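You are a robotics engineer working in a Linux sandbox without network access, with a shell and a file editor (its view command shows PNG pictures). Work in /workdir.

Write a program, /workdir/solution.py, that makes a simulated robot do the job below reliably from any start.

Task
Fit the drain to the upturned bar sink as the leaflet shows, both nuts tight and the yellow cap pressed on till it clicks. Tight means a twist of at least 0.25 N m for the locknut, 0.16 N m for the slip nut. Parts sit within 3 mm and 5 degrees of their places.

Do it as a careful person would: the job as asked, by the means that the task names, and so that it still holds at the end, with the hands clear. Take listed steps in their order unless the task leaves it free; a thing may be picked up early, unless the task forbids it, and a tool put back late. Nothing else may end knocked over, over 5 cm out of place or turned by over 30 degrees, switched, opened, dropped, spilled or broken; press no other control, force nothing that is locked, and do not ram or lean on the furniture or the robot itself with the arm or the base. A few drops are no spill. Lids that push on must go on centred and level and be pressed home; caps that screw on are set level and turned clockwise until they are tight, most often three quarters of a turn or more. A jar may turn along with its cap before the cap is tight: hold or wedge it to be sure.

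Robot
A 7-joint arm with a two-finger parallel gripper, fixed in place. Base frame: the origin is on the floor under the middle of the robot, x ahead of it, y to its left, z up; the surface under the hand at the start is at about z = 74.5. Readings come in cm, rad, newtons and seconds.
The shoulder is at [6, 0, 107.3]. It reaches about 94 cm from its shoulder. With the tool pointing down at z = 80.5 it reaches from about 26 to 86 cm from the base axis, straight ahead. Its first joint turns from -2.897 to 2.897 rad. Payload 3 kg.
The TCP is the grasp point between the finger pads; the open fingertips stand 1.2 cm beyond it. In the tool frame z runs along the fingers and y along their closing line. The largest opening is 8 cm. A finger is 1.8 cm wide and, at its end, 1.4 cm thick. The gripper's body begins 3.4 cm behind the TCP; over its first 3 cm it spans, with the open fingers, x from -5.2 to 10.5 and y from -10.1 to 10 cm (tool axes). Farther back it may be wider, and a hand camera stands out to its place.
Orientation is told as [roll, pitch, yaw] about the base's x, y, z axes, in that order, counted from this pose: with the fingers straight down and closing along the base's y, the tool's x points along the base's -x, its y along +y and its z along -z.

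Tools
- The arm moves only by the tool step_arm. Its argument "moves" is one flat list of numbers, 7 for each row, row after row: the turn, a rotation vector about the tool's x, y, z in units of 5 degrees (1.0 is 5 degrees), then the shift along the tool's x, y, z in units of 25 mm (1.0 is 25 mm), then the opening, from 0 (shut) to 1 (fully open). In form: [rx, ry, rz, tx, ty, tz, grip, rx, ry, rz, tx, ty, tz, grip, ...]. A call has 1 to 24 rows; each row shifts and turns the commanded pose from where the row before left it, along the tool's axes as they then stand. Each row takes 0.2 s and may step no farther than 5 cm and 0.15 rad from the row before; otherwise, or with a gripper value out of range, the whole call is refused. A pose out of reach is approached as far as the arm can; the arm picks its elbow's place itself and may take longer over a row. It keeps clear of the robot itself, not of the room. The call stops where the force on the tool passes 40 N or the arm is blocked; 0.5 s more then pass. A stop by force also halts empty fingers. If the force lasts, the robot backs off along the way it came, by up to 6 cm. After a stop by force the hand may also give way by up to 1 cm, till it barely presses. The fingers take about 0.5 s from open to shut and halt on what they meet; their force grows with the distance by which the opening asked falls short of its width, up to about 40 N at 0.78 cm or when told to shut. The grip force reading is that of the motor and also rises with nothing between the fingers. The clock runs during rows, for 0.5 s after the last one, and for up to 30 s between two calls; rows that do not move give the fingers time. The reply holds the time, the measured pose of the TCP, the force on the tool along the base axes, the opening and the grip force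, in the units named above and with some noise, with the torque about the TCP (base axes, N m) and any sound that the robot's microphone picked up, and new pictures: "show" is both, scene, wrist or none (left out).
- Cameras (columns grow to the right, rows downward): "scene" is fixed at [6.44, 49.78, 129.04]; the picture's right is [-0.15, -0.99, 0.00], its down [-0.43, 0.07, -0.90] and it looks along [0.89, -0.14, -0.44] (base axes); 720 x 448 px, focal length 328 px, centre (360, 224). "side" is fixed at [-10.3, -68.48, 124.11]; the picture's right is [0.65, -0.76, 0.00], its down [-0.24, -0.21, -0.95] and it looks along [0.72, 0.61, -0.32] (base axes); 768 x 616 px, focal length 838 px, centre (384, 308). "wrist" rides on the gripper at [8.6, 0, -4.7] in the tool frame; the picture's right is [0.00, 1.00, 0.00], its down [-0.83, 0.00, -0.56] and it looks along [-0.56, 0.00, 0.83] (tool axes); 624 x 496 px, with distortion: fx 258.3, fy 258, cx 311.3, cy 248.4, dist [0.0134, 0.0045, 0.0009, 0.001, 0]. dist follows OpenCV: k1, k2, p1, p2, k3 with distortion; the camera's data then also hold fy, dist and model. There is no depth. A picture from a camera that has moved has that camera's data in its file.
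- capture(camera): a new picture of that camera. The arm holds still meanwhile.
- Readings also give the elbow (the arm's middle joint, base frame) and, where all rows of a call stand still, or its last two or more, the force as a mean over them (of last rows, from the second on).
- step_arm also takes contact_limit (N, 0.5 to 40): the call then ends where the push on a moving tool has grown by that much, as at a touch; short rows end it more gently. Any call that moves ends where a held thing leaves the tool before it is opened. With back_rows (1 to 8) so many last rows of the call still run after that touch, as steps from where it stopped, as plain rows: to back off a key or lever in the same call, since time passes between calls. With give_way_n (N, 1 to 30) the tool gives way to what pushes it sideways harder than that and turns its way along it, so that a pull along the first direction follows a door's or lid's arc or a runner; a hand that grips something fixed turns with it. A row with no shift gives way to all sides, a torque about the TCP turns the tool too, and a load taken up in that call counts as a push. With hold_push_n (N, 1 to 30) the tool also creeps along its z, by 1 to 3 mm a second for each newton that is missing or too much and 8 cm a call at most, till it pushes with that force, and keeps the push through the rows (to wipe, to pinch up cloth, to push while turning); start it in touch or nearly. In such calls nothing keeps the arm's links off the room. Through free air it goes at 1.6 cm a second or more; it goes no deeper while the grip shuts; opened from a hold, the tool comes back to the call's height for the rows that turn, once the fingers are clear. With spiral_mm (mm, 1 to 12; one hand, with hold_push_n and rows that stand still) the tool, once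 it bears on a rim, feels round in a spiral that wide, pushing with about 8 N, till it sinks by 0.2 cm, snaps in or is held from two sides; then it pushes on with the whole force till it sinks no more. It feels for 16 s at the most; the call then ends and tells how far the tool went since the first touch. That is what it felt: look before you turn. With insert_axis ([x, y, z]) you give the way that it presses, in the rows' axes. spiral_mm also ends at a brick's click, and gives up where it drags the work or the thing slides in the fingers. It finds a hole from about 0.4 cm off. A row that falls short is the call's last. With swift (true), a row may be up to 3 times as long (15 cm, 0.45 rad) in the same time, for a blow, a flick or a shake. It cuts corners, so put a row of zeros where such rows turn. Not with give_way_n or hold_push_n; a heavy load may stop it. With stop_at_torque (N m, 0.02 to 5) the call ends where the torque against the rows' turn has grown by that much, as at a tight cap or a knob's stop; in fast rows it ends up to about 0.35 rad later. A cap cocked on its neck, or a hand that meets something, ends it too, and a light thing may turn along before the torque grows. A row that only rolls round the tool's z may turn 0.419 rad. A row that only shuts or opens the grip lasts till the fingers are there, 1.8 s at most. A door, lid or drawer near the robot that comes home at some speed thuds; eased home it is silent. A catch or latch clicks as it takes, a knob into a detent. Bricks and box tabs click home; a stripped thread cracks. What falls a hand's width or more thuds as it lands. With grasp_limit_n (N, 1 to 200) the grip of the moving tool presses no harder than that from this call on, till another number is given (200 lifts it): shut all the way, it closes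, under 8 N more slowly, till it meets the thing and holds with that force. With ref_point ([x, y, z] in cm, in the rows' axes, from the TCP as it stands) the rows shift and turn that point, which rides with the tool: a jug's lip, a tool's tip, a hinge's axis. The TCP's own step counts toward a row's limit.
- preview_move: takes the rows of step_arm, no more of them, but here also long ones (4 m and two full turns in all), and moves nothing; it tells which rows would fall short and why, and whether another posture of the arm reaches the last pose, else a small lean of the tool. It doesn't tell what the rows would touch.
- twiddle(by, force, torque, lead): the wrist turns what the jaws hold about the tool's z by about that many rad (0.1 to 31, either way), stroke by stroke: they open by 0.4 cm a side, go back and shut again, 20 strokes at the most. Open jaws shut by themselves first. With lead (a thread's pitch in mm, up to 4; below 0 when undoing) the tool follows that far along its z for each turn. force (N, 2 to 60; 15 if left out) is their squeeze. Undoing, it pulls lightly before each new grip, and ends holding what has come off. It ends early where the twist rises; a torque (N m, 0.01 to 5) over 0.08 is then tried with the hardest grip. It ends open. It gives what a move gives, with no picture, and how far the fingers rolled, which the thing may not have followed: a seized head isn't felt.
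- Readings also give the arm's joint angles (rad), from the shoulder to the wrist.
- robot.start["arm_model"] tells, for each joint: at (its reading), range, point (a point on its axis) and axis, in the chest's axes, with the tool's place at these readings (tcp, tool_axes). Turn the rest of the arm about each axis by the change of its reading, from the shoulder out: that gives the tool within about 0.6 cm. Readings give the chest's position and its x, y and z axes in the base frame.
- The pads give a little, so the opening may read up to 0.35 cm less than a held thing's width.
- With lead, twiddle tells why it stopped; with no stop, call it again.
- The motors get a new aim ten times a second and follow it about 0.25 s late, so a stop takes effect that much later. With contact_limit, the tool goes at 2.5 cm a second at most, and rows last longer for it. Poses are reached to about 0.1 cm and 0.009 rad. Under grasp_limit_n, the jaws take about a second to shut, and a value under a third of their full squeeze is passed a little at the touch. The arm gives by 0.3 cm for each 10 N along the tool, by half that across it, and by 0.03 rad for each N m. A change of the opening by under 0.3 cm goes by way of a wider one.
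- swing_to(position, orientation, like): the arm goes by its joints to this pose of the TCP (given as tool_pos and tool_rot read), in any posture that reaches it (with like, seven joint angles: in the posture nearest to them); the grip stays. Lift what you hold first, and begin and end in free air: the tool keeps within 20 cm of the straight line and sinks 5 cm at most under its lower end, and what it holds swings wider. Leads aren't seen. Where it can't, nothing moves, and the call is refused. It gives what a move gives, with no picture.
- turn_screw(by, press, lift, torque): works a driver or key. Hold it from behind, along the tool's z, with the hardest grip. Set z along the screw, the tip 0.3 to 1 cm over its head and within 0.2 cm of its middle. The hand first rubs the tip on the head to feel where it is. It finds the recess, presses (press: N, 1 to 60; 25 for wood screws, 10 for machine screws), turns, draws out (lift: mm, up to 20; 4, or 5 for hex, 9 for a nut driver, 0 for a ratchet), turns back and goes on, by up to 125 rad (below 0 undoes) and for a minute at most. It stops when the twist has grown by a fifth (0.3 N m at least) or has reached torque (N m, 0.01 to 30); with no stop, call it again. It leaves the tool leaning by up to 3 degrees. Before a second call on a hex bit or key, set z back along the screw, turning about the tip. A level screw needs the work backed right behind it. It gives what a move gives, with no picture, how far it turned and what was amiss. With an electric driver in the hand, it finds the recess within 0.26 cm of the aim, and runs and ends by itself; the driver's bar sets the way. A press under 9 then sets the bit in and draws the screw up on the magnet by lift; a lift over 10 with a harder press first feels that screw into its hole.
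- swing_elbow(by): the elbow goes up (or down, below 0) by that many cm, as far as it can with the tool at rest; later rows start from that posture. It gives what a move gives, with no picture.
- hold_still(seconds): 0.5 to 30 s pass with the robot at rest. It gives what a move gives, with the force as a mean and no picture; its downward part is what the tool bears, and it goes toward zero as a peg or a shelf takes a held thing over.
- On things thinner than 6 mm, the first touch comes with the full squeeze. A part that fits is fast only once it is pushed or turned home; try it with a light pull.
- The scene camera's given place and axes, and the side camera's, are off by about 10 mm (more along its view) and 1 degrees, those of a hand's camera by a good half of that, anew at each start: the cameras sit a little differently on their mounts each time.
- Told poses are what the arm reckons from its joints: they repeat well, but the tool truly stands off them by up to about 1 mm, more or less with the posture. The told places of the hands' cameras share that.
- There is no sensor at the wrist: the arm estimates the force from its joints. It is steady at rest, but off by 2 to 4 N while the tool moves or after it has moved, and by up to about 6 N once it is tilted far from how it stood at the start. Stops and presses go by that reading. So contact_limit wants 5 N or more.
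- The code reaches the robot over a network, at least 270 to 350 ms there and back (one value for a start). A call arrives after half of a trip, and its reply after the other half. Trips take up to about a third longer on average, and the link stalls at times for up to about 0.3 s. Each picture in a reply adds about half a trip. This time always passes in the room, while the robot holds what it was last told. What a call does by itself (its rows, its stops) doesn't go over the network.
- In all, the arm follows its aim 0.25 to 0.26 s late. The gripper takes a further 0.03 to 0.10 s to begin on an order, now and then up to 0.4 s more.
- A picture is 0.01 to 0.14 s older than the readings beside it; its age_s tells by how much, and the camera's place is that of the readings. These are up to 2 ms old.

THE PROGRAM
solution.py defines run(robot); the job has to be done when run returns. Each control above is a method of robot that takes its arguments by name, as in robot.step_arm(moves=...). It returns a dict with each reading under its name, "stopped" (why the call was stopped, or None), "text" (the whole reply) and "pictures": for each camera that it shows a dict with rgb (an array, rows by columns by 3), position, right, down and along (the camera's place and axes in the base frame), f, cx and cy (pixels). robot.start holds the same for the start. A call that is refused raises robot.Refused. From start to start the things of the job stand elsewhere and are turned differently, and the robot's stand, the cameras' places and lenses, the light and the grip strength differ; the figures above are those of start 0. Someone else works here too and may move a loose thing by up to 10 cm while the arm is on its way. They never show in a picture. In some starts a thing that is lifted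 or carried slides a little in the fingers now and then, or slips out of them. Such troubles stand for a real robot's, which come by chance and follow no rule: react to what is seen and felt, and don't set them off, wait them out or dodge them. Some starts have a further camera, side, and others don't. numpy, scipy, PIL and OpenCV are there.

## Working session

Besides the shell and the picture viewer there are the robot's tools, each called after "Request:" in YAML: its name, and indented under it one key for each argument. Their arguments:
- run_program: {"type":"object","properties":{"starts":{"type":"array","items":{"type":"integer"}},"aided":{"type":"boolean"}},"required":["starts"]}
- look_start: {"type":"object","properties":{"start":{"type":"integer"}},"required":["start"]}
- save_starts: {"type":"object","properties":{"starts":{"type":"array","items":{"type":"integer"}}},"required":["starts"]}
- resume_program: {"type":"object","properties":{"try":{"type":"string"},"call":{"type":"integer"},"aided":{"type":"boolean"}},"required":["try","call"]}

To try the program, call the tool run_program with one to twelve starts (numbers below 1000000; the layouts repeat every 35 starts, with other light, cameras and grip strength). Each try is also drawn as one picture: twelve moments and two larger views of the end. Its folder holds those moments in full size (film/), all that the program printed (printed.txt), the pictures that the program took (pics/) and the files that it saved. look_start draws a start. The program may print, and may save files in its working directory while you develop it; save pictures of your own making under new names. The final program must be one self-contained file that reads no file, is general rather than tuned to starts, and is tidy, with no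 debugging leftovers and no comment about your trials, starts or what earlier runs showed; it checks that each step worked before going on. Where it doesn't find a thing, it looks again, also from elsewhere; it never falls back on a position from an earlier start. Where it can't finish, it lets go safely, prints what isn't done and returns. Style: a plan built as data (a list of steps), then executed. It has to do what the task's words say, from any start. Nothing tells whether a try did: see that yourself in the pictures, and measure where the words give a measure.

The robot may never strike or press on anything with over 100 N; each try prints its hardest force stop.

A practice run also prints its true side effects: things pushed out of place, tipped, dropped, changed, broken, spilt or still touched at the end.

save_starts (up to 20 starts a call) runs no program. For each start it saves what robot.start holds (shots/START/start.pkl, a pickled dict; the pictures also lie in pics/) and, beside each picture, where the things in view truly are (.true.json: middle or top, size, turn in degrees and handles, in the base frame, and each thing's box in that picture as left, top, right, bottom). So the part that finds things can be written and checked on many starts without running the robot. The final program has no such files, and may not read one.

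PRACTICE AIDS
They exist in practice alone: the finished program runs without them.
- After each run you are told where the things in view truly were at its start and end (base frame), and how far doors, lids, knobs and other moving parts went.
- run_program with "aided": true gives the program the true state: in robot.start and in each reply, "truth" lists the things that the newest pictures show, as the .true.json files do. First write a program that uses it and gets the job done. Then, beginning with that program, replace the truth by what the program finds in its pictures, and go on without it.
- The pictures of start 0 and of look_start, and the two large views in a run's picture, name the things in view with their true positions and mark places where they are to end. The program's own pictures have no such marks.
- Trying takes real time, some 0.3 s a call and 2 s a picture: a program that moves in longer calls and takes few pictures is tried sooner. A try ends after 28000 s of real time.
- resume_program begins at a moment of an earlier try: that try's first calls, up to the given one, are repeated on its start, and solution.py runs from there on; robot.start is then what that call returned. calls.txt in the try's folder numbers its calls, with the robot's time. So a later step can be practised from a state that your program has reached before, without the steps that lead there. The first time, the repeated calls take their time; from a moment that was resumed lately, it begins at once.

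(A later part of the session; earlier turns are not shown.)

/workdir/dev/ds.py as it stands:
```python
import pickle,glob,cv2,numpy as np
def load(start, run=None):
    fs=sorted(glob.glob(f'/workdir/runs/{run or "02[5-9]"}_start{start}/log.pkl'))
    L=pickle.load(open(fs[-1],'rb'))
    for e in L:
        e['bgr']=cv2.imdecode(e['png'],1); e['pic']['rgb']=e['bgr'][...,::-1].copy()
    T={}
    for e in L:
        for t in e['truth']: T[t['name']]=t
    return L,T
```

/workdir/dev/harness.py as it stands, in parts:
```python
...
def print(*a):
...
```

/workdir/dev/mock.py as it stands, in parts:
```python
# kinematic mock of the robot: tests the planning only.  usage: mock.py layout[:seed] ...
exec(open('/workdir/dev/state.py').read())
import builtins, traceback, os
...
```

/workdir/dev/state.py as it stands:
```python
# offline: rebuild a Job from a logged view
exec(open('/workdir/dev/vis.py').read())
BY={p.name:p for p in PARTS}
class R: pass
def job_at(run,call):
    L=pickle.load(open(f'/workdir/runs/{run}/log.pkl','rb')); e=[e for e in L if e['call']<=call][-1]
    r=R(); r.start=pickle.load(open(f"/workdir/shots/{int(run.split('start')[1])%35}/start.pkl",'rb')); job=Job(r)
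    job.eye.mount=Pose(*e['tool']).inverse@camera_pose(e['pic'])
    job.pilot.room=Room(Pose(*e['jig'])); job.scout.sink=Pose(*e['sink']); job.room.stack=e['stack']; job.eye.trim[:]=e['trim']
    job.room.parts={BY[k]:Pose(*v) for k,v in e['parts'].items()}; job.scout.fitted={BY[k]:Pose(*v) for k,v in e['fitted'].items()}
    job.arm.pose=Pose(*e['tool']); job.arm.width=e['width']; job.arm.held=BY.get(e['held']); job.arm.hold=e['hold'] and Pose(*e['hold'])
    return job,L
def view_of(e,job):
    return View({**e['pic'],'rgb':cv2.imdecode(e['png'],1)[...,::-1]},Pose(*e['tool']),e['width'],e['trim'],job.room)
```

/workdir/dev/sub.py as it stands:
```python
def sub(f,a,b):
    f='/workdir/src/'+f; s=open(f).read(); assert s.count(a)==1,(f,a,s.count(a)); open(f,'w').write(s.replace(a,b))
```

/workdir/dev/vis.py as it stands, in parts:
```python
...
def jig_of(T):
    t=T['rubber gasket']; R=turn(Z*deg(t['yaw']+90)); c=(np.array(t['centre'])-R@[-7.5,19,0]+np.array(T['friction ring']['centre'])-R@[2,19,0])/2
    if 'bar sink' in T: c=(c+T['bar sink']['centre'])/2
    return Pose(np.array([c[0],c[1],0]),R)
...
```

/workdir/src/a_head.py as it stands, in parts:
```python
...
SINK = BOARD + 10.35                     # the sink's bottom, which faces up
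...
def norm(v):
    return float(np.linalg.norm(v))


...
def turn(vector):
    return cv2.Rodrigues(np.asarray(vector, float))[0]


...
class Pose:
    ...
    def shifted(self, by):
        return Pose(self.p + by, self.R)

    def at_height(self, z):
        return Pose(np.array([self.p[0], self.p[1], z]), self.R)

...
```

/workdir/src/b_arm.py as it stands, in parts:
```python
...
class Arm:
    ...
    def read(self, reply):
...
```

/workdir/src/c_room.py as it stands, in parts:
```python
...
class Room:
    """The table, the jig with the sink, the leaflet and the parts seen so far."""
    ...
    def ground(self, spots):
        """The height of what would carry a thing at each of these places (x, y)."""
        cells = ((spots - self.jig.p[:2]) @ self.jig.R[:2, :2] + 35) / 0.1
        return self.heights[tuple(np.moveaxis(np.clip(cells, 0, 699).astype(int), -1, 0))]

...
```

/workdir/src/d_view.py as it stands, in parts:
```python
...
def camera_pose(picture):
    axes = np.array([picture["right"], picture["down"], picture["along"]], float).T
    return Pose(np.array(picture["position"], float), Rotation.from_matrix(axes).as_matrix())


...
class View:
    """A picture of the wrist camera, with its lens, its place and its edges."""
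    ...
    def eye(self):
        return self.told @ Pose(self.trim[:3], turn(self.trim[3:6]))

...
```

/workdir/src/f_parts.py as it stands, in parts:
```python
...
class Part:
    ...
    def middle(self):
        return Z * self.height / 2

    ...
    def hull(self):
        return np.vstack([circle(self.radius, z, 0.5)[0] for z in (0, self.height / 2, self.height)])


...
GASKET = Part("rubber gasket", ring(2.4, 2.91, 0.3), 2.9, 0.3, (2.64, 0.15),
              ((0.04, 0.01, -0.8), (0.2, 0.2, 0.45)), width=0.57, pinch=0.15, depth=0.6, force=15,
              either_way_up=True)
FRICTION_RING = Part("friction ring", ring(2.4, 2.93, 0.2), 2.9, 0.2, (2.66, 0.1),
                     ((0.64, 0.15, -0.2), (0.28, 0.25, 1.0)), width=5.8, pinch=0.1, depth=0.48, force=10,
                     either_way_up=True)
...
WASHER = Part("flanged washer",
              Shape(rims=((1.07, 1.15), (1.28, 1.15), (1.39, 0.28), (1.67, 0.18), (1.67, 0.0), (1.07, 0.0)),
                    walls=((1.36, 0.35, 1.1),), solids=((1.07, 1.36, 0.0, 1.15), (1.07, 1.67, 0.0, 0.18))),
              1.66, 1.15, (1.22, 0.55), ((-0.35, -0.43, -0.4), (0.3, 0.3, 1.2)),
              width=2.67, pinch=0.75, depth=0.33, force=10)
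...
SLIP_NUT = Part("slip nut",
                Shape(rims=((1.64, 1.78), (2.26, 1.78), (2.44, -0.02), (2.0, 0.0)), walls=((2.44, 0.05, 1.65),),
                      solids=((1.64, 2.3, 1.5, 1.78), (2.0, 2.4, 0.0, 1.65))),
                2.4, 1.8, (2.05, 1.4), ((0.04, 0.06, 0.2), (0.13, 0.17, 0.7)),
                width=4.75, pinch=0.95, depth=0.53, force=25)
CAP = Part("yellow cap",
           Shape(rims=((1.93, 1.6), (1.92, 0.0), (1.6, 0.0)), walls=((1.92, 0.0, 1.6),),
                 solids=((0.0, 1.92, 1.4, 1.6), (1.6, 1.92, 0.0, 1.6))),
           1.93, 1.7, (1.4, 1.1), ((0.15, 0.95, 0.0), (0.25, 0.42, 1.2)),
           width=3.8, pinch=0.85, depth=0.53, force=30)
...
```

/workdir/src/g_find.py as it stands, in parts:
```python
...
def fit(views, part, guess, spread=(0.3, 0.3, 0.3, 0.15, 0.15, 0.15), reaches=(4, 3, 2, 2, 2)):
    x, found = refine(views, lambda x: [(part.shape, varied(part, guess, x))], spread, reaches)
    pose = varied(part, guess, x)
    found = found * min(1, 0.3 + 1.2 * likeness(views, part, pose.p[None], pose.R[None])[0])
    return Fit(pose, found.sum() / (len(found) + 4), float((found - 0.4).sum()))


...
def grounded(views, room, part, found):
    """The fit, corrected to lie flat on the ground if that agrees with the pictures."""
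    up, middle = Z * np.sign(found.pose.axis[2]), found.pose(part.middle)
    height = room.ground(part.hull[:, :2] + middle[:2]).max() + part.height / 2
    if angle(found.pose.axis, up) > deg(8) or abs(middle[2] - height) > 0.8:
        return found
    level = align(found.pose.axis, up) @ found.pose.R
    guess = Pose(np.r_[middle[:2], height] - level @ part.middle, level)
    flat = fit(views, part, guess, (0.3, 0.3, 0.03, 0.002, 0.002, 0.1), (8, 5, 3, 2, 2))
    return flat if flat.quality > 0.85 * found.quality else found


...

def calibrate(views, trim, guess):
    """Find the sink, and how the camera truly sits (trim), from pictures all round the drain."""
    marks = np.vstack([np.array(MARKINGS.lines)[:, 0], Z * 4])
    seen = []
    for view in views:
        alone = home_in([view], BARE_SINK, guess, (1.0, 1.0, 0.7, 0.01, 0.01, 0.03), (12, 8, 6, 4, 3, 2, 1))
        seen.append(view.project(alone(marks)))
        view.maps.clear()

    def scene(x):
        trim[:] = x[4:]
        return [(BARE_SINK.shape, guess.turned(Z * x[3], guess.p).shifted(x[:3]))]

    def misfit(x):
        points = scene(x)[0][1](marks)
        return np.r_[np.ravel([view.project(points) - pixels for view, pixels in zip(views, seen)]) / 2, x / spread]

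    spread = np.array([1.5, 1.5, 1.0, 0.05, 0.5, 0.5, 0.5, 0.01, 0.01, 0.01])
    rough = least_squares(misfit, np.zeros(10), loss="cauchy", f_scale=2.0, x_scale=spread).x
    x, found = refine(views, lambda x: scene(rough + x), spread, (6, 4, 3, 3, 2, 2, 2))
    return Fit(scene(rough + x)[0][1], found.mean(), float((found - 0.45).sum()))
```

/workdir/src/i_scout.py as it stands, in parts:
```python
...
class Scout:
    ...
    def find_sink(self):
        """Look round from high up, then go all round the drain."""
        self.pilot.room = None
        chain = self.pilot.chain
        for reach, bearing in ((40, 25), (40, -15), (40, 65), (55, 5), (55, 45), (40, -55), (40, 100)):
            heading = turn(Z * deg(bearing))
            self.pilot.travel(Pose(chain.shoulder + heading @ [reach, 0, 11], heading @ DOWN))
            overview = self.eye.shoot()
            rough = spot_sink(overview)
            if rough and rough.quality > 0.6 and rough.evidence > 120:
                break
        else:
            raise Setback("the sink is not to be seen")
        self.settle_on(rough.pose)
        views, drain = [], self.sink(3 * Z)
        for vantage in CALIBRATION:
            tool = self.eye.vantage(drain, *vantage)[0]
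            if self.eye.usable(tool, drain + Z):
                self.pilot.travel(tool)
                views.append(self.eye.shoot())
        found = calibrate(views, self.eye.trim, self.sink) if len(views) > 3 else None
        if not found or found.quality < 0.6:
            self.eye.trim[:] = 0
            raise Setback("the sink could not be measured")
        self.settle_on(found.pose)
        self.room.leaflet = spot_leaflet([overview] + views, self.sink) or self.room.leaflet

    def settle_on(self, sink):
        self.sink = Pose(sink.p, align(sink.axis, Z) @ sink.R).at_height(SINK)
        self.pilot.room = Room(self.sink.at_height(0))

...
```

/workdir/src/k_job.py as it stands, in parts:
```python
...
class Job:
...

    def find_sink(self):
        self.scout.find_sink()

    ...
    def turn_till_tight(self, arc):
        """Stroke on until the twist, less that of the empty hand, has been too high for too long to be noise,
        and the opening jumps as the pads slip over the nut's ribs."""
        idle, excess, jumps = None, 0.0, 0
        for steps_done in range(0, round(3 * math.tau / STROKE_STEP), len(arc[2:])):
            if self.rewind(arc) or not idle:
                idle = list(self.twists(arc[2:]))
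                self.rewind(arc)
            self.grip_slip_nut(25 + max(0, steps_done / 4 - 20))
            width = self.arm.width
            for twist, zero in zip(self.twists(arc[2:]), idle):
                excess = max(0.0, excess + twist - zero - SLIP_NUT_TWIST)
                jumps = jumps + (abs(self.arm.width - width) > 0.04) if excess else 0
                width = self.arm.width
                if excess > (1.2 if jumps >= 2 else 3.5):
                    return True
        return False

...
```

```bash
cd /workdir; head -5 dev/vis.py; cat > dev/ev_cal.py <<'E'
import sys
exec(open('/workdir/dev/state.py').read())
import inspect as _i
src=open('/workdir/src/g_find.py').read()
src=src[src.index('def calibrate'):]
def variant(zs):
    g=dict(globals()); exec(src.replace('[1.5, 1.5, 1.0, 0.05,','[1.5, 1.5, %s, 0.05,'%zs),g); return g['calibrate']
for run in sys.argv[1:]:
    L=pickle.load(open(f'/workdir/runs/{run}/log.pkl','rb'))
    cal=[e for e in L if e['tag'].endswith('find_sink') and e['sink']]
    for zs in (1.0,0.01,0.003):
        trim=np.zeros(6); room=Room(Pose(*cal[0]['jig']))
        mk=lambda e:View({**e['pic'],'rgb':cv2.imdecode(e['png'],1)[...,::-1]},Pose(*e['tool']),e['width'],trim,room)
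        f=variant(zs)([mk(e) for e in cal],trim,Pose(*cal[0]['sink']))
        T={t['name']:t for t in cal[-1]['truth']}
        room=Room(f.pose.at_height(0))
        ins=[e for e in L if e['tag'].endswith('inspect') and e['parts']]
        errs=[];qs=[]
        for a,b in zip(ins,ins[1:]):
            if b['call']-a['call']>3: continue
            T2={t['name']:t for t in b['truth']}
            for p in (GASKET,FRICTION_RING,WASHER,SLIP_NUT,CAP):
                t=T2.get(p.name.replace('yellow','test'))
                if not t or t['tilt']>1 or t['centre'][2]>80: continue
                c=np.array(t['centre'])
                if any(norm(camera_pose(e['pic']).p-c)>19 for e in (a,b)): continue
                r=fit([mk(a),mk(b)],p,Pose(c-p.middle),reaches=(6,4,3,2,2))
                if r.quality>0.6: errs.append(r.pose(p.middle)-c); qs.append(r.quality)
        errs=np.array(errs); e0=f.pose.p[:2]-T['bar sink']['centre'][:2]
        print(run,zs,'q %.3f'%f.quality,'z %.2f'%f.pose.p[2],np.round(e0,2),np.round(trim[:3],2),'| n',len(errs),'rel',np.round(errs.mean(0)-np.r_[e0,0],2),'sd',np.round(errs.std(0),2),'q %.3f'%np.mean(qs),flush=True)
E
(python3 dev/ev_cal.py 050_start733 041_start61 048_start722 046_start703 > /tmp/a.txt 2>&1 &  python3 dev/ev_cal.py 050_start730 048_start724 050_start726 048_start718 > /tmp/b.txt 2>&1; wait); cat /tmp/a.txt /tmp/b.txt
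```

```text
import sys,os; sys.path.insert(0,'/workdir/dev')
import glob
for f in sorted(glob.glob('/workdir/src/[a-z]_*.py')): exec(compile(open(f).read(),f,'exec'))
from ds import load; from mont import mont
STARTS=[0,1,2,3,4,5,6,8,9,12,13,14,16,18,20,22,26,28,29,30,31,32,33]
050_start733 1.0 q 0.872 z 85.89 [-0.01 -0.08] [ 0.31  0.38 -0.21] | n 6 rel [-0.02 -0.07 -0.14] sd [0.04 0.05 0.05] q 0.776
050_start733 0.01 q 0.842 z 86.02 [-0.01 -0.09] [ 0.3   0.53 -0.31] | n 7 rel [-0.06 -0.07 -0.08] sd [0.05 0.06 0.03] q 0.744
050_start733 0.003 q 0.831 z 86.05 [-0.01 -0.09] [ 0.3   0.56 -0.34] | n 7 rel [-0.07 -0.07 -0.07] sd [0.06 0.06 0.03] q 0.735
041_start61 1.0 q 0.904 z 85.89 [0.05 0.1 ] [-0.21  0.25 -0.79] | n 5 rel [-0.04 -0.02 -0.17] sd [0.07 0.03 0.06] q 0.791
041_start61 0.01 q 0.892 z 86.02 [0.04 0.1 ] [-0.21  0.41 -0.89] | n 5 rel [-0.07 -0.01 -0.14] sd [0.1  0.07 0.05] q 0.776
041_start61 0.003 q 0.883 z 86.05 [0.04 0.1 ] [-0.21  0.45 -0.91] | n 5 rel [-0.07 -0.01 -0.13] sd [0.11 0.08 0.05] q 0.765
048_start722 1.0 q 0.898 z 85.95 [0.04 0.02] [-0.16 -0.43 -0.68] | n 6 rel [-0.06  0.01 -0.11] sd [0.02 0.03 0.05] q 0.851
048_start722 0.01 q 0.891 z 86.03 [0.04 0.02] [-0.16 -0.33 -0.75] | n 6 rel [-0.09 -0.   -0.09] sd [0.04 0.03 0.05] q 0.841
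048_start722 0.003 q 0.892 z 86.05 [0.04 0.01] [-0.16 -0.31 -0.77] | n 6 rel [-0.1  -0.   -0.08] sd [0.05 0.03 0.05] q 0.839
046_start703 1.0 q 0.871 z 85.97 [-0.12  0.08] [ 0.19 -0.12 -0.46] | n 7 rel [-0.04  0.   -0.09] sd [0.01 0.02 0.02] q 0.819
046_start703 0.01 q 0.866 z 86.03 [-0.12  0.08] [ 0.19 -0.05 -0.5 ] | n 7 rel [-0.03  0.01 -0.04] sd [0.02 0.01 0.03] q 0.819
046_start703 0.003 q 0.864 z 86.05 [-0.12  0.08] [ 0.19 -0.03 -0.52] | n 7 rel [-0.03  0.01 -0.03] sd [0.02 0.01 0.04] q 0.818
050_start730 1.0 q 0.911 z 85.97 [ 0.08 -0.1 ] [ 0.29 -0.39  0.23] | n 7 rel [-0.05  0.02 -0.09] sd [0.05 0.02 0.04] q 0.831
050_start730 0.01 q 0.905 z 86.03 [ 0.08 -0.11] [ 0.29 -0.32  0.17] | n 7 rel [-0.06  0.03 -0.04] sd [0.06 0.01 0.06] q 0.832
050_start730 0.003 q 0.903 z 86.05 [ 0.07 -0.11] [ 0.29 -0.3   0.15] | n 7 rel [-0.06  0.03 -0.03] sd [0.06 0.01 0.07] q 0.834
048_start724 1.0 q 0.867 z 86.11 [-0.02 -0.03] [ 0.25 -0.31 -0.98] | n 6 rel [-0.05  0.05  0.01] sd [0.02 0.04 0.01] q 0.839
048_start724 0.01 q 0.869 z 86.06 [-0.01 -0.02] [ 0.25 -0.37 -0.94] | n 6 rel [-0.03  0.05 -0.02] sd [0.03 0.03 0.02] q 0.839
048_start724 0.003 q 0.869 z 86.05 [-0.01 -0.02] [ 0.25 -0.38 -0.93] | n 6 rel [-0.03  0.05 -0.03] sd [0.03 0.03 0.02] q 0.842
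050_start726 1.0 q 0.919 z 86.10 [ 0.07 -0.01] [0.37 0.22 0.56] | n 4 rel [0.02 0.02 0.01] sd [0.01 0.01 0.02] q 0.844
050_start726 0.01 q 0.917 z 86.07 [ 0.07 -0.01] [0.37 0.18 0.59] | n 4 rel [ 0.02  0.01 -0.  ] sd [0.02 0.01 0.03] q 0.850
050_start726 0.003 q 0.916 z 86.05 [ 0.07 -0.01] [0.38 0.16 0.6 ] | n 4 rel [ 0.03  0.01 -0.01] sd [0.02 0.02 0.04] q 0.841
048_start718 1.0 q 0.902 z 86.07 [ 0.2  -0.08] [ 0.07  0.25 -1.81] | n 6 rel [-0.06  0.04  0.  ] sd [0.03 0.04 0.03] q 0.871
048_start718 0.01 q 0.903 z 86.06 [ 0.21 -0.08] [ 0.07  0.22 -1.8 ] | n 6 rel [-0.06  0.03 -0.01] sd [0.03 0.04 0.04] q 0.873
048_start718 0.003 q 0.903 z 86.05 [ 0.21 -0.08] [ 0.07  0.22 -1.8 ] | n 6 rel [-0.06  0.03 -0.01] sd [0.03 0.04 0.04] q 0.872
```

```bash
cd /workdir; python3 - <<'E'
import re,ast,glob,numpy as np
R=[]
for d in sorted(glob.glob('runs/04[0-8]_start*')+glob.glob('runs/050_start*')):
    try: txt=open(d+'/out.txt').read()
    except: continue
    m=re.search(r'calib (\d+) q (\S+) (\[.*?\])',txt)
    if not m: continue
    z=ast.literal_eval(m[3])[2]
    row=[z]
    for key in ('hold q','inspect rubber gasket','inspect friction ring','inspect locknut','inspect flanged','inspect slip'):
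        e=np.array([ast.literal_eval(re.search(r'ERR (\[.*?\])',l)[1])[2] for l in txt.split('\n') if key in l and 'ERR' in l and 'NONE' not in l] or [np.nan])
        row.append(np.median(e) if key=='hold q' else e[0])
    R.append(row)
R=np.array(R)
for k in range(1,7):
    ok=np.isfinite(R[:,k])&(np.abs(R[:,k])<0.4); p=np.polyfit(R[ok,0]-86.05,R[ok,k],1)
    print(k,ok.sum(),'mean',R[ok,k].mean().round(3),'sd',R[ok,k].std().round(3),'slope,icpt',p.round(2),'sd after full shift',(R[ok,k]-(R[ok,0]-86.05)).std().round(3))
E
grep -n "trim" src/*.py dev/mock.py dev/harness.py | cut -c1-170; sed -n 55,110p src/f_parts.py
```

```text
1 53 mean -0.045 sd 0.049 slope,icpt [ 0.95 -0.04] sd after full shift 0.018
2 53 mean -0.018 sd 0.056 slope,icpt [ 0.94 -0.01] sd after full shift 0.032
3 53 mean -0.057 sd 0.052 slope,icpt [ 0.89 -0.05] sd after full shift 0.03
4 53 mean -0.04 sd 0.053 slope,icpt [ 0.92 -0.03] sd after full shift 0.029
5 53 mean -0.038 sd 0.024 slope,icpt [ 0.35 -0.04] sd after full shift 0.035
6 52 mean -0.014 sd 0.041 slope,icpt [ 0.6  -0.01] sd after full shift 0.035
src/b_arm.py:143:        """Go to a pose in free air and trim off what is left of the error."""
src/d_view.py:25:    def __init__(self, picture, tool, width, trim, room=None):
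src/d_view.py:26:        self.picture, self.tool, self.trim, self.room = picture, tool, trim, room
src/d_view.py:48:        return self.told @ Pose(self.trim[:3], turn(self.trim[3:6]))
src/g_find.py:174:def calibrate(views, trim, guess):
src/g_find.py:175:    """Find the sink, and how the camera truly sits (trim), from pictures all round the drain."""
src/g_find.py:184:        trim[:] = x[4:]
src/h_pilot.py:101:        self.trim = np.zeros(6)
src/h_pilot.py:105:        return View(picture, camera_pose(picture) @ self.mount.inverse, self.arm.width, self.trim, self.pilot.room)
src/i_scout.py:43:        found = calibrate(views, self.eye.trim, self.sink) if len(views) > 3 else None
src/i_scout.py:45:            self.eye.trim[:] = 0
dev/harness.py:13:        DEV['states'][DEV['calls']] = dict(done=a[1], sink=pp(job.scout.sink), jig=pp(job.room.jig), leaflet=pp(job.room.leaflet), stack=job.room.stack,
dev/harness.py:54:    DEV['views'].append(dict(tag=tag, call=DEV['calls'], pic=pic, tool=pp(v.tool), width=eye.arm.width, png=cv2.imencode('.png', v.rgb[..., ::-1])[1], t
dev/harness.py:62:        job.arm.read(robot._r.start if 'joint angles' in robot._r.start else robot.hold_still(seconds=0.5)); job.eye.mount = Pose(*e['mount']); job.eye.
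dev/harness.py:69:wrap(None, 'calibrate', lambda r, v, trim, g: say('calib', len(v), 'q %.2f' % r.quality, r2(r.pose.p), tru(BARE_SINK) and tru(BARE_SINK)['centre'], r2(t
              ((0.04, 0.01, -0.8), (0.2, 0.2, 0.45)), width=0.57, pinch=0.15, depth=0.6, force=15,
              either_way_up=True)
FRICTION_RING = Part("friction ring", ring(2.4, 2.93, 0.2), 2.9, 0.2, (2.66, 0.1),
                     ((0.64, 0.15, -0.2), (0.28, 0.25, 1.0)), width=5.8, pinch=0.1, depth=0.48, force=10,
                     either_way_up=True)
LOCKNUT = Part("locknut",
               Shape(rims=((2.38, 1.0), (2.38, 0.0)), lines=hexagon(5.71, 1.0) + hexagon(5.71, 0.0),
                     solids=((2.38, 2.95, 0.0, 1.0),)),
               3.2, 1.0, (2.62, 0.5), ((0.05, 0.07, 0.0), (0.16, 0.24, 1.2)),
               width=5.68, pinch=0.55, depth=0.38, force=20, either_way_up=True, flats=True)
WASHER = Part("flanged washer",
              Shape(rims=((1.07, 1.15), (1.28, 1.15), (1.39, 0.28), (1.67, 0.18), (1.67, 0.0), (1.07, 0.0)),
                    walls=((1.36, 0.35, 1.1),), solids=((1.07, 1.36, 0.0, 1.15), (1.07, 1.67, 0.0, 0.18))),
              1.66, 1.15, (1.22, 0.55), ((-0.35, -0.43, -0.4), (0.3, 0.3, 1.2)),
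              width=2.67, pinch=0.75, depth=0.33, force=10)
TAILPIECE = Part("tailpiece",
                 Shape(rims=((1.41, 8.46), (1.55, 8.46), (1.88, 0.16)), walls=((1.57, 0.25, 8.4),),
                       solids=((1.41, 1.56, 0.0, 8.46),)),
                 1.85, 8.5, (1.5, 4.2), ((0.15, 0.2, -0.3), (0.5, 0.6, 3.0)),
                 width=3.15, pinch=6.8, depth=1.18, force=15)
SLIP_NUT = Part("slip nut",
                Shape(rims=((1.64, 1.78), (2.26, 1.78), (2.44, -0.02), (2.0, 0.0)), walls=((2.44, 0.05, 1.65),),
                      solids=((1.64, 2.3, 1.5, 1.78), (2.0, 2.4, 0.0, 1.65))),
                2.4, 1.8, (2.05, 1.4), ((0.04, 0.06, 0.2), (0.13, 0.17, 0.7)),
                width=4.75, pinch=0.95, depth=0.53, force=25)
CAP = Part("yellow cap",
           Shape(rims=((1.93, 1.6), (1.92, 0.0), (1.6, 0.0)), walls=((1.92, 0.0, 1.6),),
                 solids=((0.0, 1.92, 1.4, 1.6), (1.6, 1.92, 0.0, 1.6))),
           1.93, 1.7, (1.4, 1.1), ((0.15, 0.95, 0.0), (0.25, 0.42, 1.2)),
           width=3.8, pinch=0.85, depth=0.53, force=30)
PARTS = (FRICTION_RING, WASHER, CAP, GASKET, SLIP_NUT, LOCKNUT, TAILPIECE)    # the plainest to see first


@dataclass(frozen=True)
class Seat:
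    """Where a part goes, by the heights of its foot."""
    entry: float                         # where it first meets what is there
    let_go: float
    rest: float                          # where it then lies
    play: float                          # how much higher it may stop, or lie
    off: float                           # how far it may lie from the drain's axis
    tilt: float
    on: Part = None                      # what it is aimed at, if not the drain


SEATS = {
    GASKET: Seat(DRAIN, DRAIN + 0.3, BOSS, 2.6, 0.8, deg(40)),
    FRICTION_RING: Seat(DRAIN, BOSS + 0.5, BOSS + 0.3, 2.2, 0.8, deg(40)),
    LOCKNUT: Seat(DRAIN, BOSS + 1.75, BOSS + 1.4, 0.6, 0.3, deg(6)),
    WASHER: Seat(DRAIN, DRAIN - 0.13, DRAIN - 0.15, 0.35, 0.17, deg(6)),
    TAILPIECE: Seat(DRAIN + 1.0, DRAIN + 0.1, DRAIN + 0.1, 0.5, 0.4, deg(4), WASHER),
    SLIP_NUT: Seat(DRAIN + 8.6, DRAIN + 4.1, DRAIN - 0.4, 0.8, 0.3, deg(7), TAILPIECE),
    CAP: Seat(DRAIN + 8.6, DRAIN + 7.35, DRAIN + 7.3, 0.4, 0.4, deg(6), TAILPIECE),
}
LOCKNUT_HOME = BOSS + 0.5                # the heights of the nuts' feet when they are screwed down
SLIP_NUT_HOME = DRAIN - 1.1
```

```bash
cd /workdir/dev; python3 - <<'E'
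from sub import sub
sub('k_job.py','''        and the opening jumps as the pads slip over the nut's ribs."""
        idle, excess, jumps = None, 0.0, 0
''','''        and the opening flutters as the pads slip over the nut's ribs."""
        idle, excess, flutters = None, 0.0, 0
''')
sub('k_job.py','''                jumps = jumps + (abs(self.arm.width - width) > 0.04) if excess else 0
                width = self.arm.width
                if excess > (1.2 if jumps >= 2 else 3.5):
''','''                flutters = flutters + (abs(self.arm.width - width) > 0.015) if excess else 0
                width = self.arm.width
                if excess > (1.2 if flutters >= 4 else 3.5):
''')
sub('d_view.py','''        return self.told @ Pose(self.trim[:3], turn(self.trim[3:6]))
''','''        return (self.told @ Pose(self.trim[:3], turn(self.trim[3:6]))).shifted(Z * self.trim[6])
''')
sub('g_find.py','''        trim[:] = x[4:]
''','''        trim[:6] = x[4:]
''')
sub('g_find.py','''    height = room.ground(part.hull[:, :2] + middle[:2]).max() + part.height / 2
''','''    height = np.median(room.ground(0.85 * part.hull[:, :2] + middle[:2])) + part.height / 2
''')
sub('h_pilot.py','''        self.trim = np.zeros(6)
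''','''        self.trim = np.zeros(7)          # the camera's true shift and turn on its mount, and its error in height
''')
sub('i_scout.py','''        self.settle_on(found.pose)
        self.room.leaflet''','''        self.eye.trim[6] += SINK - found.pose.p[2]
        self.settle_on(found.pose)
        self.room.leaflet''')
E
cd ..; grep -n "def hull" -B2 -A8 src/*.py; grep -n "GASKET = " -A2 src/f_parts.py; grep -n "maps" src/*.py; cat dev/mk; grep -n "calibrate\|trim" dev/mock.py
```

```text
src/f_parts.py-28-
src/f_parts.py-29-    @property
src/f_parts.py:30:    def hull(self):
src/f_parts.py-31-        return np.vstack([circle(self.radius, z, 0.5)[0] for z in (0, self.height / 2, self.height)])
src/f_parts.py-32-
src/f_parts.py-33-
src/f_parts.py-34-def ring(inner, outer, height):
src/f_parts.py-35-    return Shape(rims=((inner, height), (outer, height), (inner, 0.0), (outer, 0.0)),
src/f_parts.py-36-                 solids=((inner, outer, 0.0, height),))
src/f_parts.py-37-
src/f_parts.py-38-
54:GASKET = Part("rubber gasket", ring(2.4, 2.91, 0.3), 2.9, 0.3, (2.64, 0.15),
55-              ((0.04, 0.01, -0.8), (0.2, 0.2, 0.45)), width=0.57, pinch=0.15, depth=0.6, force=15,
56-              either_way_up=True)
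src/d_view.py:35:        self.maps = {}
src/d_view.py:85:        if slack not in self.maps:
src/d_view.py:97:            self.maps = dict([*self.maps.items(), (slack, layers)][-4:])
src/d_view.py:98:        return self.maps[slack]
src/g_find.py:181:        view.maps.clear()
#!/bin/bash
# dev/mk args...: run the mock on two cores
cd /workdir; export OMP_NUM_THREADS=1 OPENBLAS_NUM_THREADS=1
printf '%s\n' "$@" | timeout 570 xargs -P2 -n3 python3 dev/mock.py > /tmp/mock.txt; sort -n /tmp/mock.txt | cut -c1-${W:-330}
```

```bash
cd /workdir; dev/mk 0 8 18 30 33 1 2>&1 | cut -c1-260; dev/build
```

```text
0  . | 590s pics 61 noik 0 cpu 15
1  cap/36 laid [ -2. -20.] t0 gasks gask fric lock wash tail/-60 laid [-18. -28.] t12 tail slip cap | 648s pics 69 noik 0 cpu 17
8  slide [  9. -18.] tail/36 laid [-10. -26.] t0 slip/48 laid [-18. -18.] t12 cap/-12 laid [ -4. -18.] t0 . | 775s pics 77 noik 0 cpu 51
18  slip/12 laid [-18. -16.] t0 cap/12 laid [  6. -20.] t0 gasks gask fric lock/12 laid [-4. 26.] t0 lock wash tail slip cap | 682s pics 73 noik 0 cpu 20
30  slip/12 laid [ -8. -18.] t0 gasks gask fric lock wash/24 laid [-18. -28.] t0 wash tail/72 laid [-18. -24.] t0 tail slip cap | 696s pics 73 noik 0 cpu 17
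33  gasks gask fric lock wash tail/12 laid [ -2. -22.] t0 tail slip cap | 604s pics 65 noik 0 cpu 16
2009 solution.py
```

Request:
run_program:
  starts: [733,61,735,736,743,753,760,765,766]
  aided: true

```text
start 733: the program ran to its end; ended at 1054 s after 440 calls; force stops 0; side effects: none; picture: runs/051_start733/film.png
truly, at the start (base frame, cm): rubber gasket middle [30.1, 61.2, 76.6], turned -45.0 degrees; friction ring middle [36.8, 67.9, 76.6], turned -45.0 degrees; flanged washer middle [64.3, 36.7, 76.3], turned -33.0 degrees; tailpiece middle [72.1, 46.3, 79.9], turned 102.0 degrees; locknut middle [26.4, 73.9, 76.2], turned -130.0 degrees; slip nut middle [72.8, 30.7, 76.1], turned 86.0 degrees; test cap middle [69.6, 23.2, 75.3], turned -57.0 degrees
truly, at the end (base frame, cm): rubber gasket middle [48.8, 52.9, 86.6], turned -52.0 degrees; friction ring middle [48.8, 53.0, 86.9], turned -68.0 degrees; flanged washer middle [48.8, 52.9, 90.5], turned -33.0 degrees; tailpiece middle [48.8, 52.9, 94.4], turned 102.0 degrees; locknut middle [48.7, 52.9, 87.5], turned -140.0 degrees; slip nut middle [48.7, 52.9, 89.9], turned 87.0 degrees; test cap middle [48.8, 52.9, 98.2], turned -56.0 degrees; bar sink middle [48.7, 52.9, 82.9], turned -48.0 degrees

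start 61: the program ran to its end; ended at 1076 s after 494 calls; force stops 0; side effects: none; picture: runs/051_start61/film.png
truly, at the start (base frame, cm): rubber gasket middle [59.5, 27.0, 76.6], turned -90.0 degrees; friction ring middle [69.0, 27.0, 76.6], turned -90.0 degrees; flanged washer middle [68.8, -23.6, 75.9], turned -17.0 degrees; tailpiece middle [49.0, -2.2, 78.7], turned 74.0 degrees; locknut middle [68.9, 46.0, 75.0], turned -78.0 degrees; slip nut middle [65.1, -11.2, 76.6], turned -64.0 degrees; test cap middle [51.4, -16.8, 75.3], turned 67.0 degrees
truly, at the end (base frame, cm): rubber gasket middle [67.0, 7.9, 86.6], turned -96.0 degrees; friction ring middle [67.0, 7.9, 86.9], turned -94.0 degrees; flanged washer middle [67.0, 7.9, 90.5], turned -1.0 degrees; tailpiece middle [67.0, 8.0, 94.4], turned 72.0 degrees; locknut middle [67.0, 7.9, 87.5], turned -86.0 degrees; slip nut middle [67.0, 7.9, 89.9], turned -64.0 degrees; test cap middle [67.0, 8.0, 98.2], turned 70.0 degrees; bar sink middle [67.0, 7.9, 82.9], turned -93.0 degrees; sink jig board middle [67.0, 7.9, 75.7], turned -90.0 degrees
truly, parts that move: blue mailer right front ear turns from 90 (shut) to 0 (open) degrees: -0 at the start, -0 to -0 on the way, -0 at the end

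start 735: the program ran to its end; ended at 1036 s after 441 calls; force stops 0; side effects: none; picture: runs/051_start735/film.png
truly, at the start (base frame, cm): rubber gasket middle [59.5, 12.0, 76.6], turned -90.0 degrees; friction ring middle [69.0, 12.0, 76.6], turned -90.0 degrees; flanged washer middle [67.6, -35.8, 76.3], turned 136.0 degrees; tailpiece middle [75.2, -37.3, 79.9], turned 100.0 degrees; locknut middle [46.9, 5.1, 75.0], turned -107.0 degrees; slip nut middle [50.3, -21.1, 75.4], turned -10.0 degrees; test cap middle [59.3, -37.2, 76.5], turned 70.0 degrees
truly, at the end (base frame, cm): rubber gasket middle [67.1, -6.9, 86.6], turned -94.0 degrees; friction ring middle [67.0, -7.0, 86.9], turned -93.0 degrees; flanged washer middle [67.0, -7.0, 90.5], turned 135.0 degrees; tailpiece middle [67.0, -7.0, 94.4], turned 101.0 degrees; locknut middle [67.0, -7.0, 87.5], turned -117.0 degrees; slip nut middle [67.0, -7.0, 89.9], turned -11.0 degrees; test cap middle [67.1, -7.0, 98.3], turned 66.0 degrees; bar sink middle [67.0, -7.0, 82.9], turned -93.0 degrees; sink jig board middle [67.0, -7.0, 75.7], turned -90.0 degrees
truly, parts that move: blue mailer front wall turns from 90 (shut) to 0 (open) degrees: 0 at the start, 0 to 0 on the way, 0 at the end; blue mailer right front ear turns from 90 (shut) to 0 (open) degrees: -0 at the start, -0 to -0 on the way, -0 at the end

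start 736: the program ran to its end; ended at 1096 s after 484 calls; force stops 0; side effects: none; picture: runs/051_start736/film.png
truly, at the start (base frame, cm): rubber gasket middle [33.6, 57.6, 76.6], turned -45.0 degrees; friction ring middle [40.3, 64.3, 76.6], turned -45.0 degrees; flanged washer middle [63.6, 19.6, 76.3], turned -101.0 degrees; tailpiece middle [81.2, 25.0, 76.2], turned -139.0 degrees; locknut middle [24.9, 72.4, 75.0], turned -176.0 degrees; slip nut middle [45.1, 32.0, 75.4], turned -36.0 degrees; test cap middle [72.9, 47.2, 76.5], turned -88.0 degrees; bar sink middle [52.3, 49.5, 82.9], turned -45.0 degrees; sink jig board middle [52.3, 49.5, 75.7], turned -45.0 degrees
truly, at the end (base frame, cm): rubber gasket middle [52.2, 49.4, 86.6], turned -50.0 degrees; friction ring middle [52.3, 49.3, 86.9], turned -47.0 degrees; flanged washer middle [52.2, 49.4, 90.5], turned -99.0 degrees; tailpiece middle [52.2, 49.4, 94.4], turned -102.0 degrees; locknut middle [52.3, 49.4, 87.5], turned 167.0 degrees; slip nut middle [52.3, 49.4, 89.9], turned -36.0 degrees; test cap middle [52.3, 49.4, 98.3], turned -88.0 degrees; bar sink middle [52.3, 49.4, 82.9], turned -48.0 degrees

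start 743: the program ran to its end; ended at 1705 s after 620 calls; force stops 0; side effects: none; picture: runs/051_start743/film.png
truly, at the start (base frame, cm): rubber gasket middle [37.1, 61.2, 76.6], turned -45.0 degrees; friction ring middle [43.8, 67.9, 76.6], turned -45.0 degrees; flanged washer middle [76.9, 32.7, 76.3], turned 62.0 degrees; tailpiece middle [85.0, 41.3, 79.9], turned -172.0 degrees; locknut middle [32.8, 72.7, 76.2], turned 145.0 degrees; slip nut middle [76.9, 50.8, 76.6], turned 38.0 degrees; test cap middle [65.3, 40.3, 76.5], turned 145.0 degrees
truly, at the end (base frame, cm): rubber gasket middle [55.8, 53.1, 86.6], turned -48.0 degrees; flanged washer middle [55.9, 53.0, 90.5], turned 4.0 degrees; tailpiece middle [89.6, 33.7, 76.2], turned 32.0 degrees; locknut middle [55.9, 53.0, 87.5], turned 139.0 degrees; slip nut middle [56.0, 27.5, 75.4], turned 37.0 degrees; test cap middle [64.3, 36.3, 76.5], turned 145.0 degrees; bar sink middle [55.9, 53.0, 82.9], turned -48.0 degrees; sink jig board middle [55.9, 53.0, 75.7], turned -45.0 degrees
Setback (have the slip nut within reach): the part slipped out of the fingers
Setback (stand the tailpiece on): the tailpiece lies where the hand cannot take it
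Setback (stand the tailpiece on): the tailpiece lies where the hand cannot take it
Setback (stand the tailpiece on): the tailpiece does not come to sit in its place
ABORT

start 753: the program ran to its end; ended at 1181 s after 513 calls; force stops 0; side effects: none; picture: runs/051_start753/film.png
truly, at the start (base frame, cm): rubber gasket middle [33.6, 57.6, 76.6], turned -45.0 degrees; friction ring middle [40.3, 64.3, 76.6], turned -45.0 degrees; flanged washer middle [57.7, 15.2, 75.1], turned 168.0 degrees; tailpiece middle [64.1, 30.0, 79.9], turned -135.0 degrees; locknut middle [46.0, 71.6, 76.2], turned 96.0 degrees; slip nut middle [56.3, 24.9, 76.2], turned 0.0 degrees; test cap middle [73.9, 43.3, 76.5], turned 118.0 degrees
truly, at the end (base frame, cm): rubber gasket middle [52.4, 49.4, 86.6], turned -41.0 degrees; friction ring middle [52.3, 49.5, 86.9], turned -48.0 degrees; flanged washer middle [52.4, 49.5, 90.5], turned 167.0 degrees; tailpiece middle [52.4, 49.5, 94.4], turned -120.0 degrees; locknut middle [52.4, 49.5, 87.5], turned 81.0 degrees; slip nut middle [52.4, 49.5, 89.9], turned 1.0 degrees; test cap middle [52.4, 49.5, 98.2], turned 109.0 degrees; bar sink middle [52.4, 49.5, 82.9], turned -48.0 degrees
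truly, parts that move: blue mailer left front ear turns from 90 (shut) to 0 (open) degrees: -0 at the start, -0 to -0 on the way, -0 at the end; blue mailer right front ear turns from 90 (shut) to 0 (open) degrees: -0 at the start, -0 to -0 on the way, -0 at the end
Setback (put the locknut on): the part slipped out of the fingers

start 760: the program ran to its end; ended at 1153 s after 504 calls; force stops 0; side effects: none; picture: runs/051_start760/film.png
truly, at the start (base frame, cm): rubber gasket middle [30.1, 61.2, 76.6], turned -45.0 degrees; friction ring middle [36.8, 67.9, 76.6], turned -45.0 degrees; flanged washer middle [39.7, 39.6, 75.1], turned 91.0 degrees; tailpiece middle [75.6, 32.5, 78.7], turned -75.0 degrees; locknut middle [20.8, 42.6, 75.0], turned -46.0 degrees; slip nut middle [66.8, 30.4, 76.6], turned -50.0 degrees; test cap middle [63.4, 45.1, 76.5], turned 118.0 degrees; bar sink middle [48.8, 53.0, 82.9], turned -45.0 degrees; sink jig board middle [48.8, 53.0, 75.7], turned -45.0 degrees
truly, at the end (base frame, cm): rubber gasket middle [48.7, 52.9, 86.6], turned -48.0 degrees; friction ring middle [48.7, 53.1, 86.9], turned -62.0 degrees; flanged washer middle [48.7, 53.1, 90.5], turned 90.0 degrees; tailpiece middle [48.7, 53.1, 94.4], turned -76.0 degrees; locknut middle [48.7, 53.0, 87.5], turned -54.0 degrees; slip nut middle [48.7, 53.0, 89.9], turned -54.0 degrees; test cap middle [48.7, 53.1, 98.3], turned 119.0 degrees; bar sink middle [48.7, 53.0, 82.9], turned -48.0 degrees
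truly, parts that move: blue mailer left front ear turns from 90 (shut) to 0 (open) degrees: -0 at the start, -0 to -0 on the way, -0 at the end; blue mailer front wall turns from 90 (shut) to 0 (open) degrees: 0 at the start, 0 to 0 on the way, 0 at the end; blue mailer right front ear turns from 90 (shut) to 0 (open) degrees: -0 at the start, -0 to -0 on the way, -0 at the end

start 765: the program ran to its end; ended at 1126 s after 513 calls; force stops 0; side effects: none; picture: runs/051_start765/film.png
truly, at the start (base frame, cm): rubber gasket middle [44.2, 54.1, 76.6], turned -45.0 degrees; friction ring middle [50.9, 60.8, 76.6], turned -45.0 degrees; flanged washer middle [80.4, 18.9, 76.0], turned -137.0 degrees; tailpiece middle [86.4, 41.3, 79.9], turned 101.0 degrees; locknut middle [33.6, 55.9, 76.2], turned 74.0 degrees; slip nut middle [80.5, 33.7, 76.6], turned -113.0 degrees; test cap middle [56.6, 29.1, 75.3], turned -22.0 degrees; bar sink middle [62.9, 46.0, 82.9], turned -45.0 degrees
truly, at the end (base frame, cm): rubber gasket middle [62.9, 45.8, 86.6], turned -47.0 degrees; friction ring middle [62.9, 45.9, 86.9], turned -56.0 degrees; flanged washer middle [62.9, 46.0, 90.5], turned -136.0 degrees; tailpiece middle [62.9, 46.0, 94.4], turned 132.0 degrees; locknut middle [62.9, 45.9, 87.5], turned 66.0 degrees; slip nut middle [62.9, 45.9, 89.9], turned -120.0 degrees; test cap middle [62.9, 46.0, 98.3], turned -22.0 degrees; bar sink middle [62.9, 45.9, 82.9], turned -48.0 degrees
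truly, parts that move: blue mailer right front ear turns from 90 (shut) to 0 (open) degrees: -0 at the start, -0 to -0 on the way, -0 at the end; blue mailer front wall turns from 90 (shut) to 0 (open) degrees: 0 at the start, 0 to 0 on the way, 0 at the end

start 766: the program ran to its end; ended at 1109 s after 503 calls; force stops 0; side effects: none; picture: runs/051_start766/film.png
truly, at the start (base frame, cm): rubber gasket middle [54.5, 27.0, 76.6], turned -90.0 degrees; friction ring middle [64.0, 27.0, 76.6], turned -90.0 degrees; flanged washer middle [40.6, 7.7, 75.1], turned 154.0 degrees; tailpiece middle [40.9, -8.9, 76.2], turned 93.0 degrees; locknut middle [56.1, 38.4, 76.2], turned 37.0 degrees; slip nut middle [49.3, -18.3, 76.6], turned -144.0 degrees; test cap middle [73.7, -14.0, 76.5], turned 28.0 degrees; bar sink middle [62.0, 8.0, 82.9], turned -90.0 degrees
truly, at the end (base frame, cm): rubber gasket middle [62.0, 7.8, 86.6], turned -93.0 degrees; friction ring middle [61.9, 7.9, 86.9], turned -94.0 degrees; flanged washer middle [62.0, 7.9, 90.5], turned 163.0 degrees; tailpiece middle [62.0, 7.9, 94.4], turned -24.0 degrees; locknut middle [62.0, 7.9, 87.5], turned 19.0 degrees; slip nut middle [62.0, 7.9, 89.9], turned -116.0 degrees; test cap middle [62.0, 8.0, 98.3], turned 58.0 degrees; bar sink middle [62.0, 7.9, 82.9], turned -93.0 degrees; sink jig board middle [62.0, 7.9, 75.7], turned -90.0 degrees
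Setback (put the flanged washer on): the part slipped out of the fingers
```

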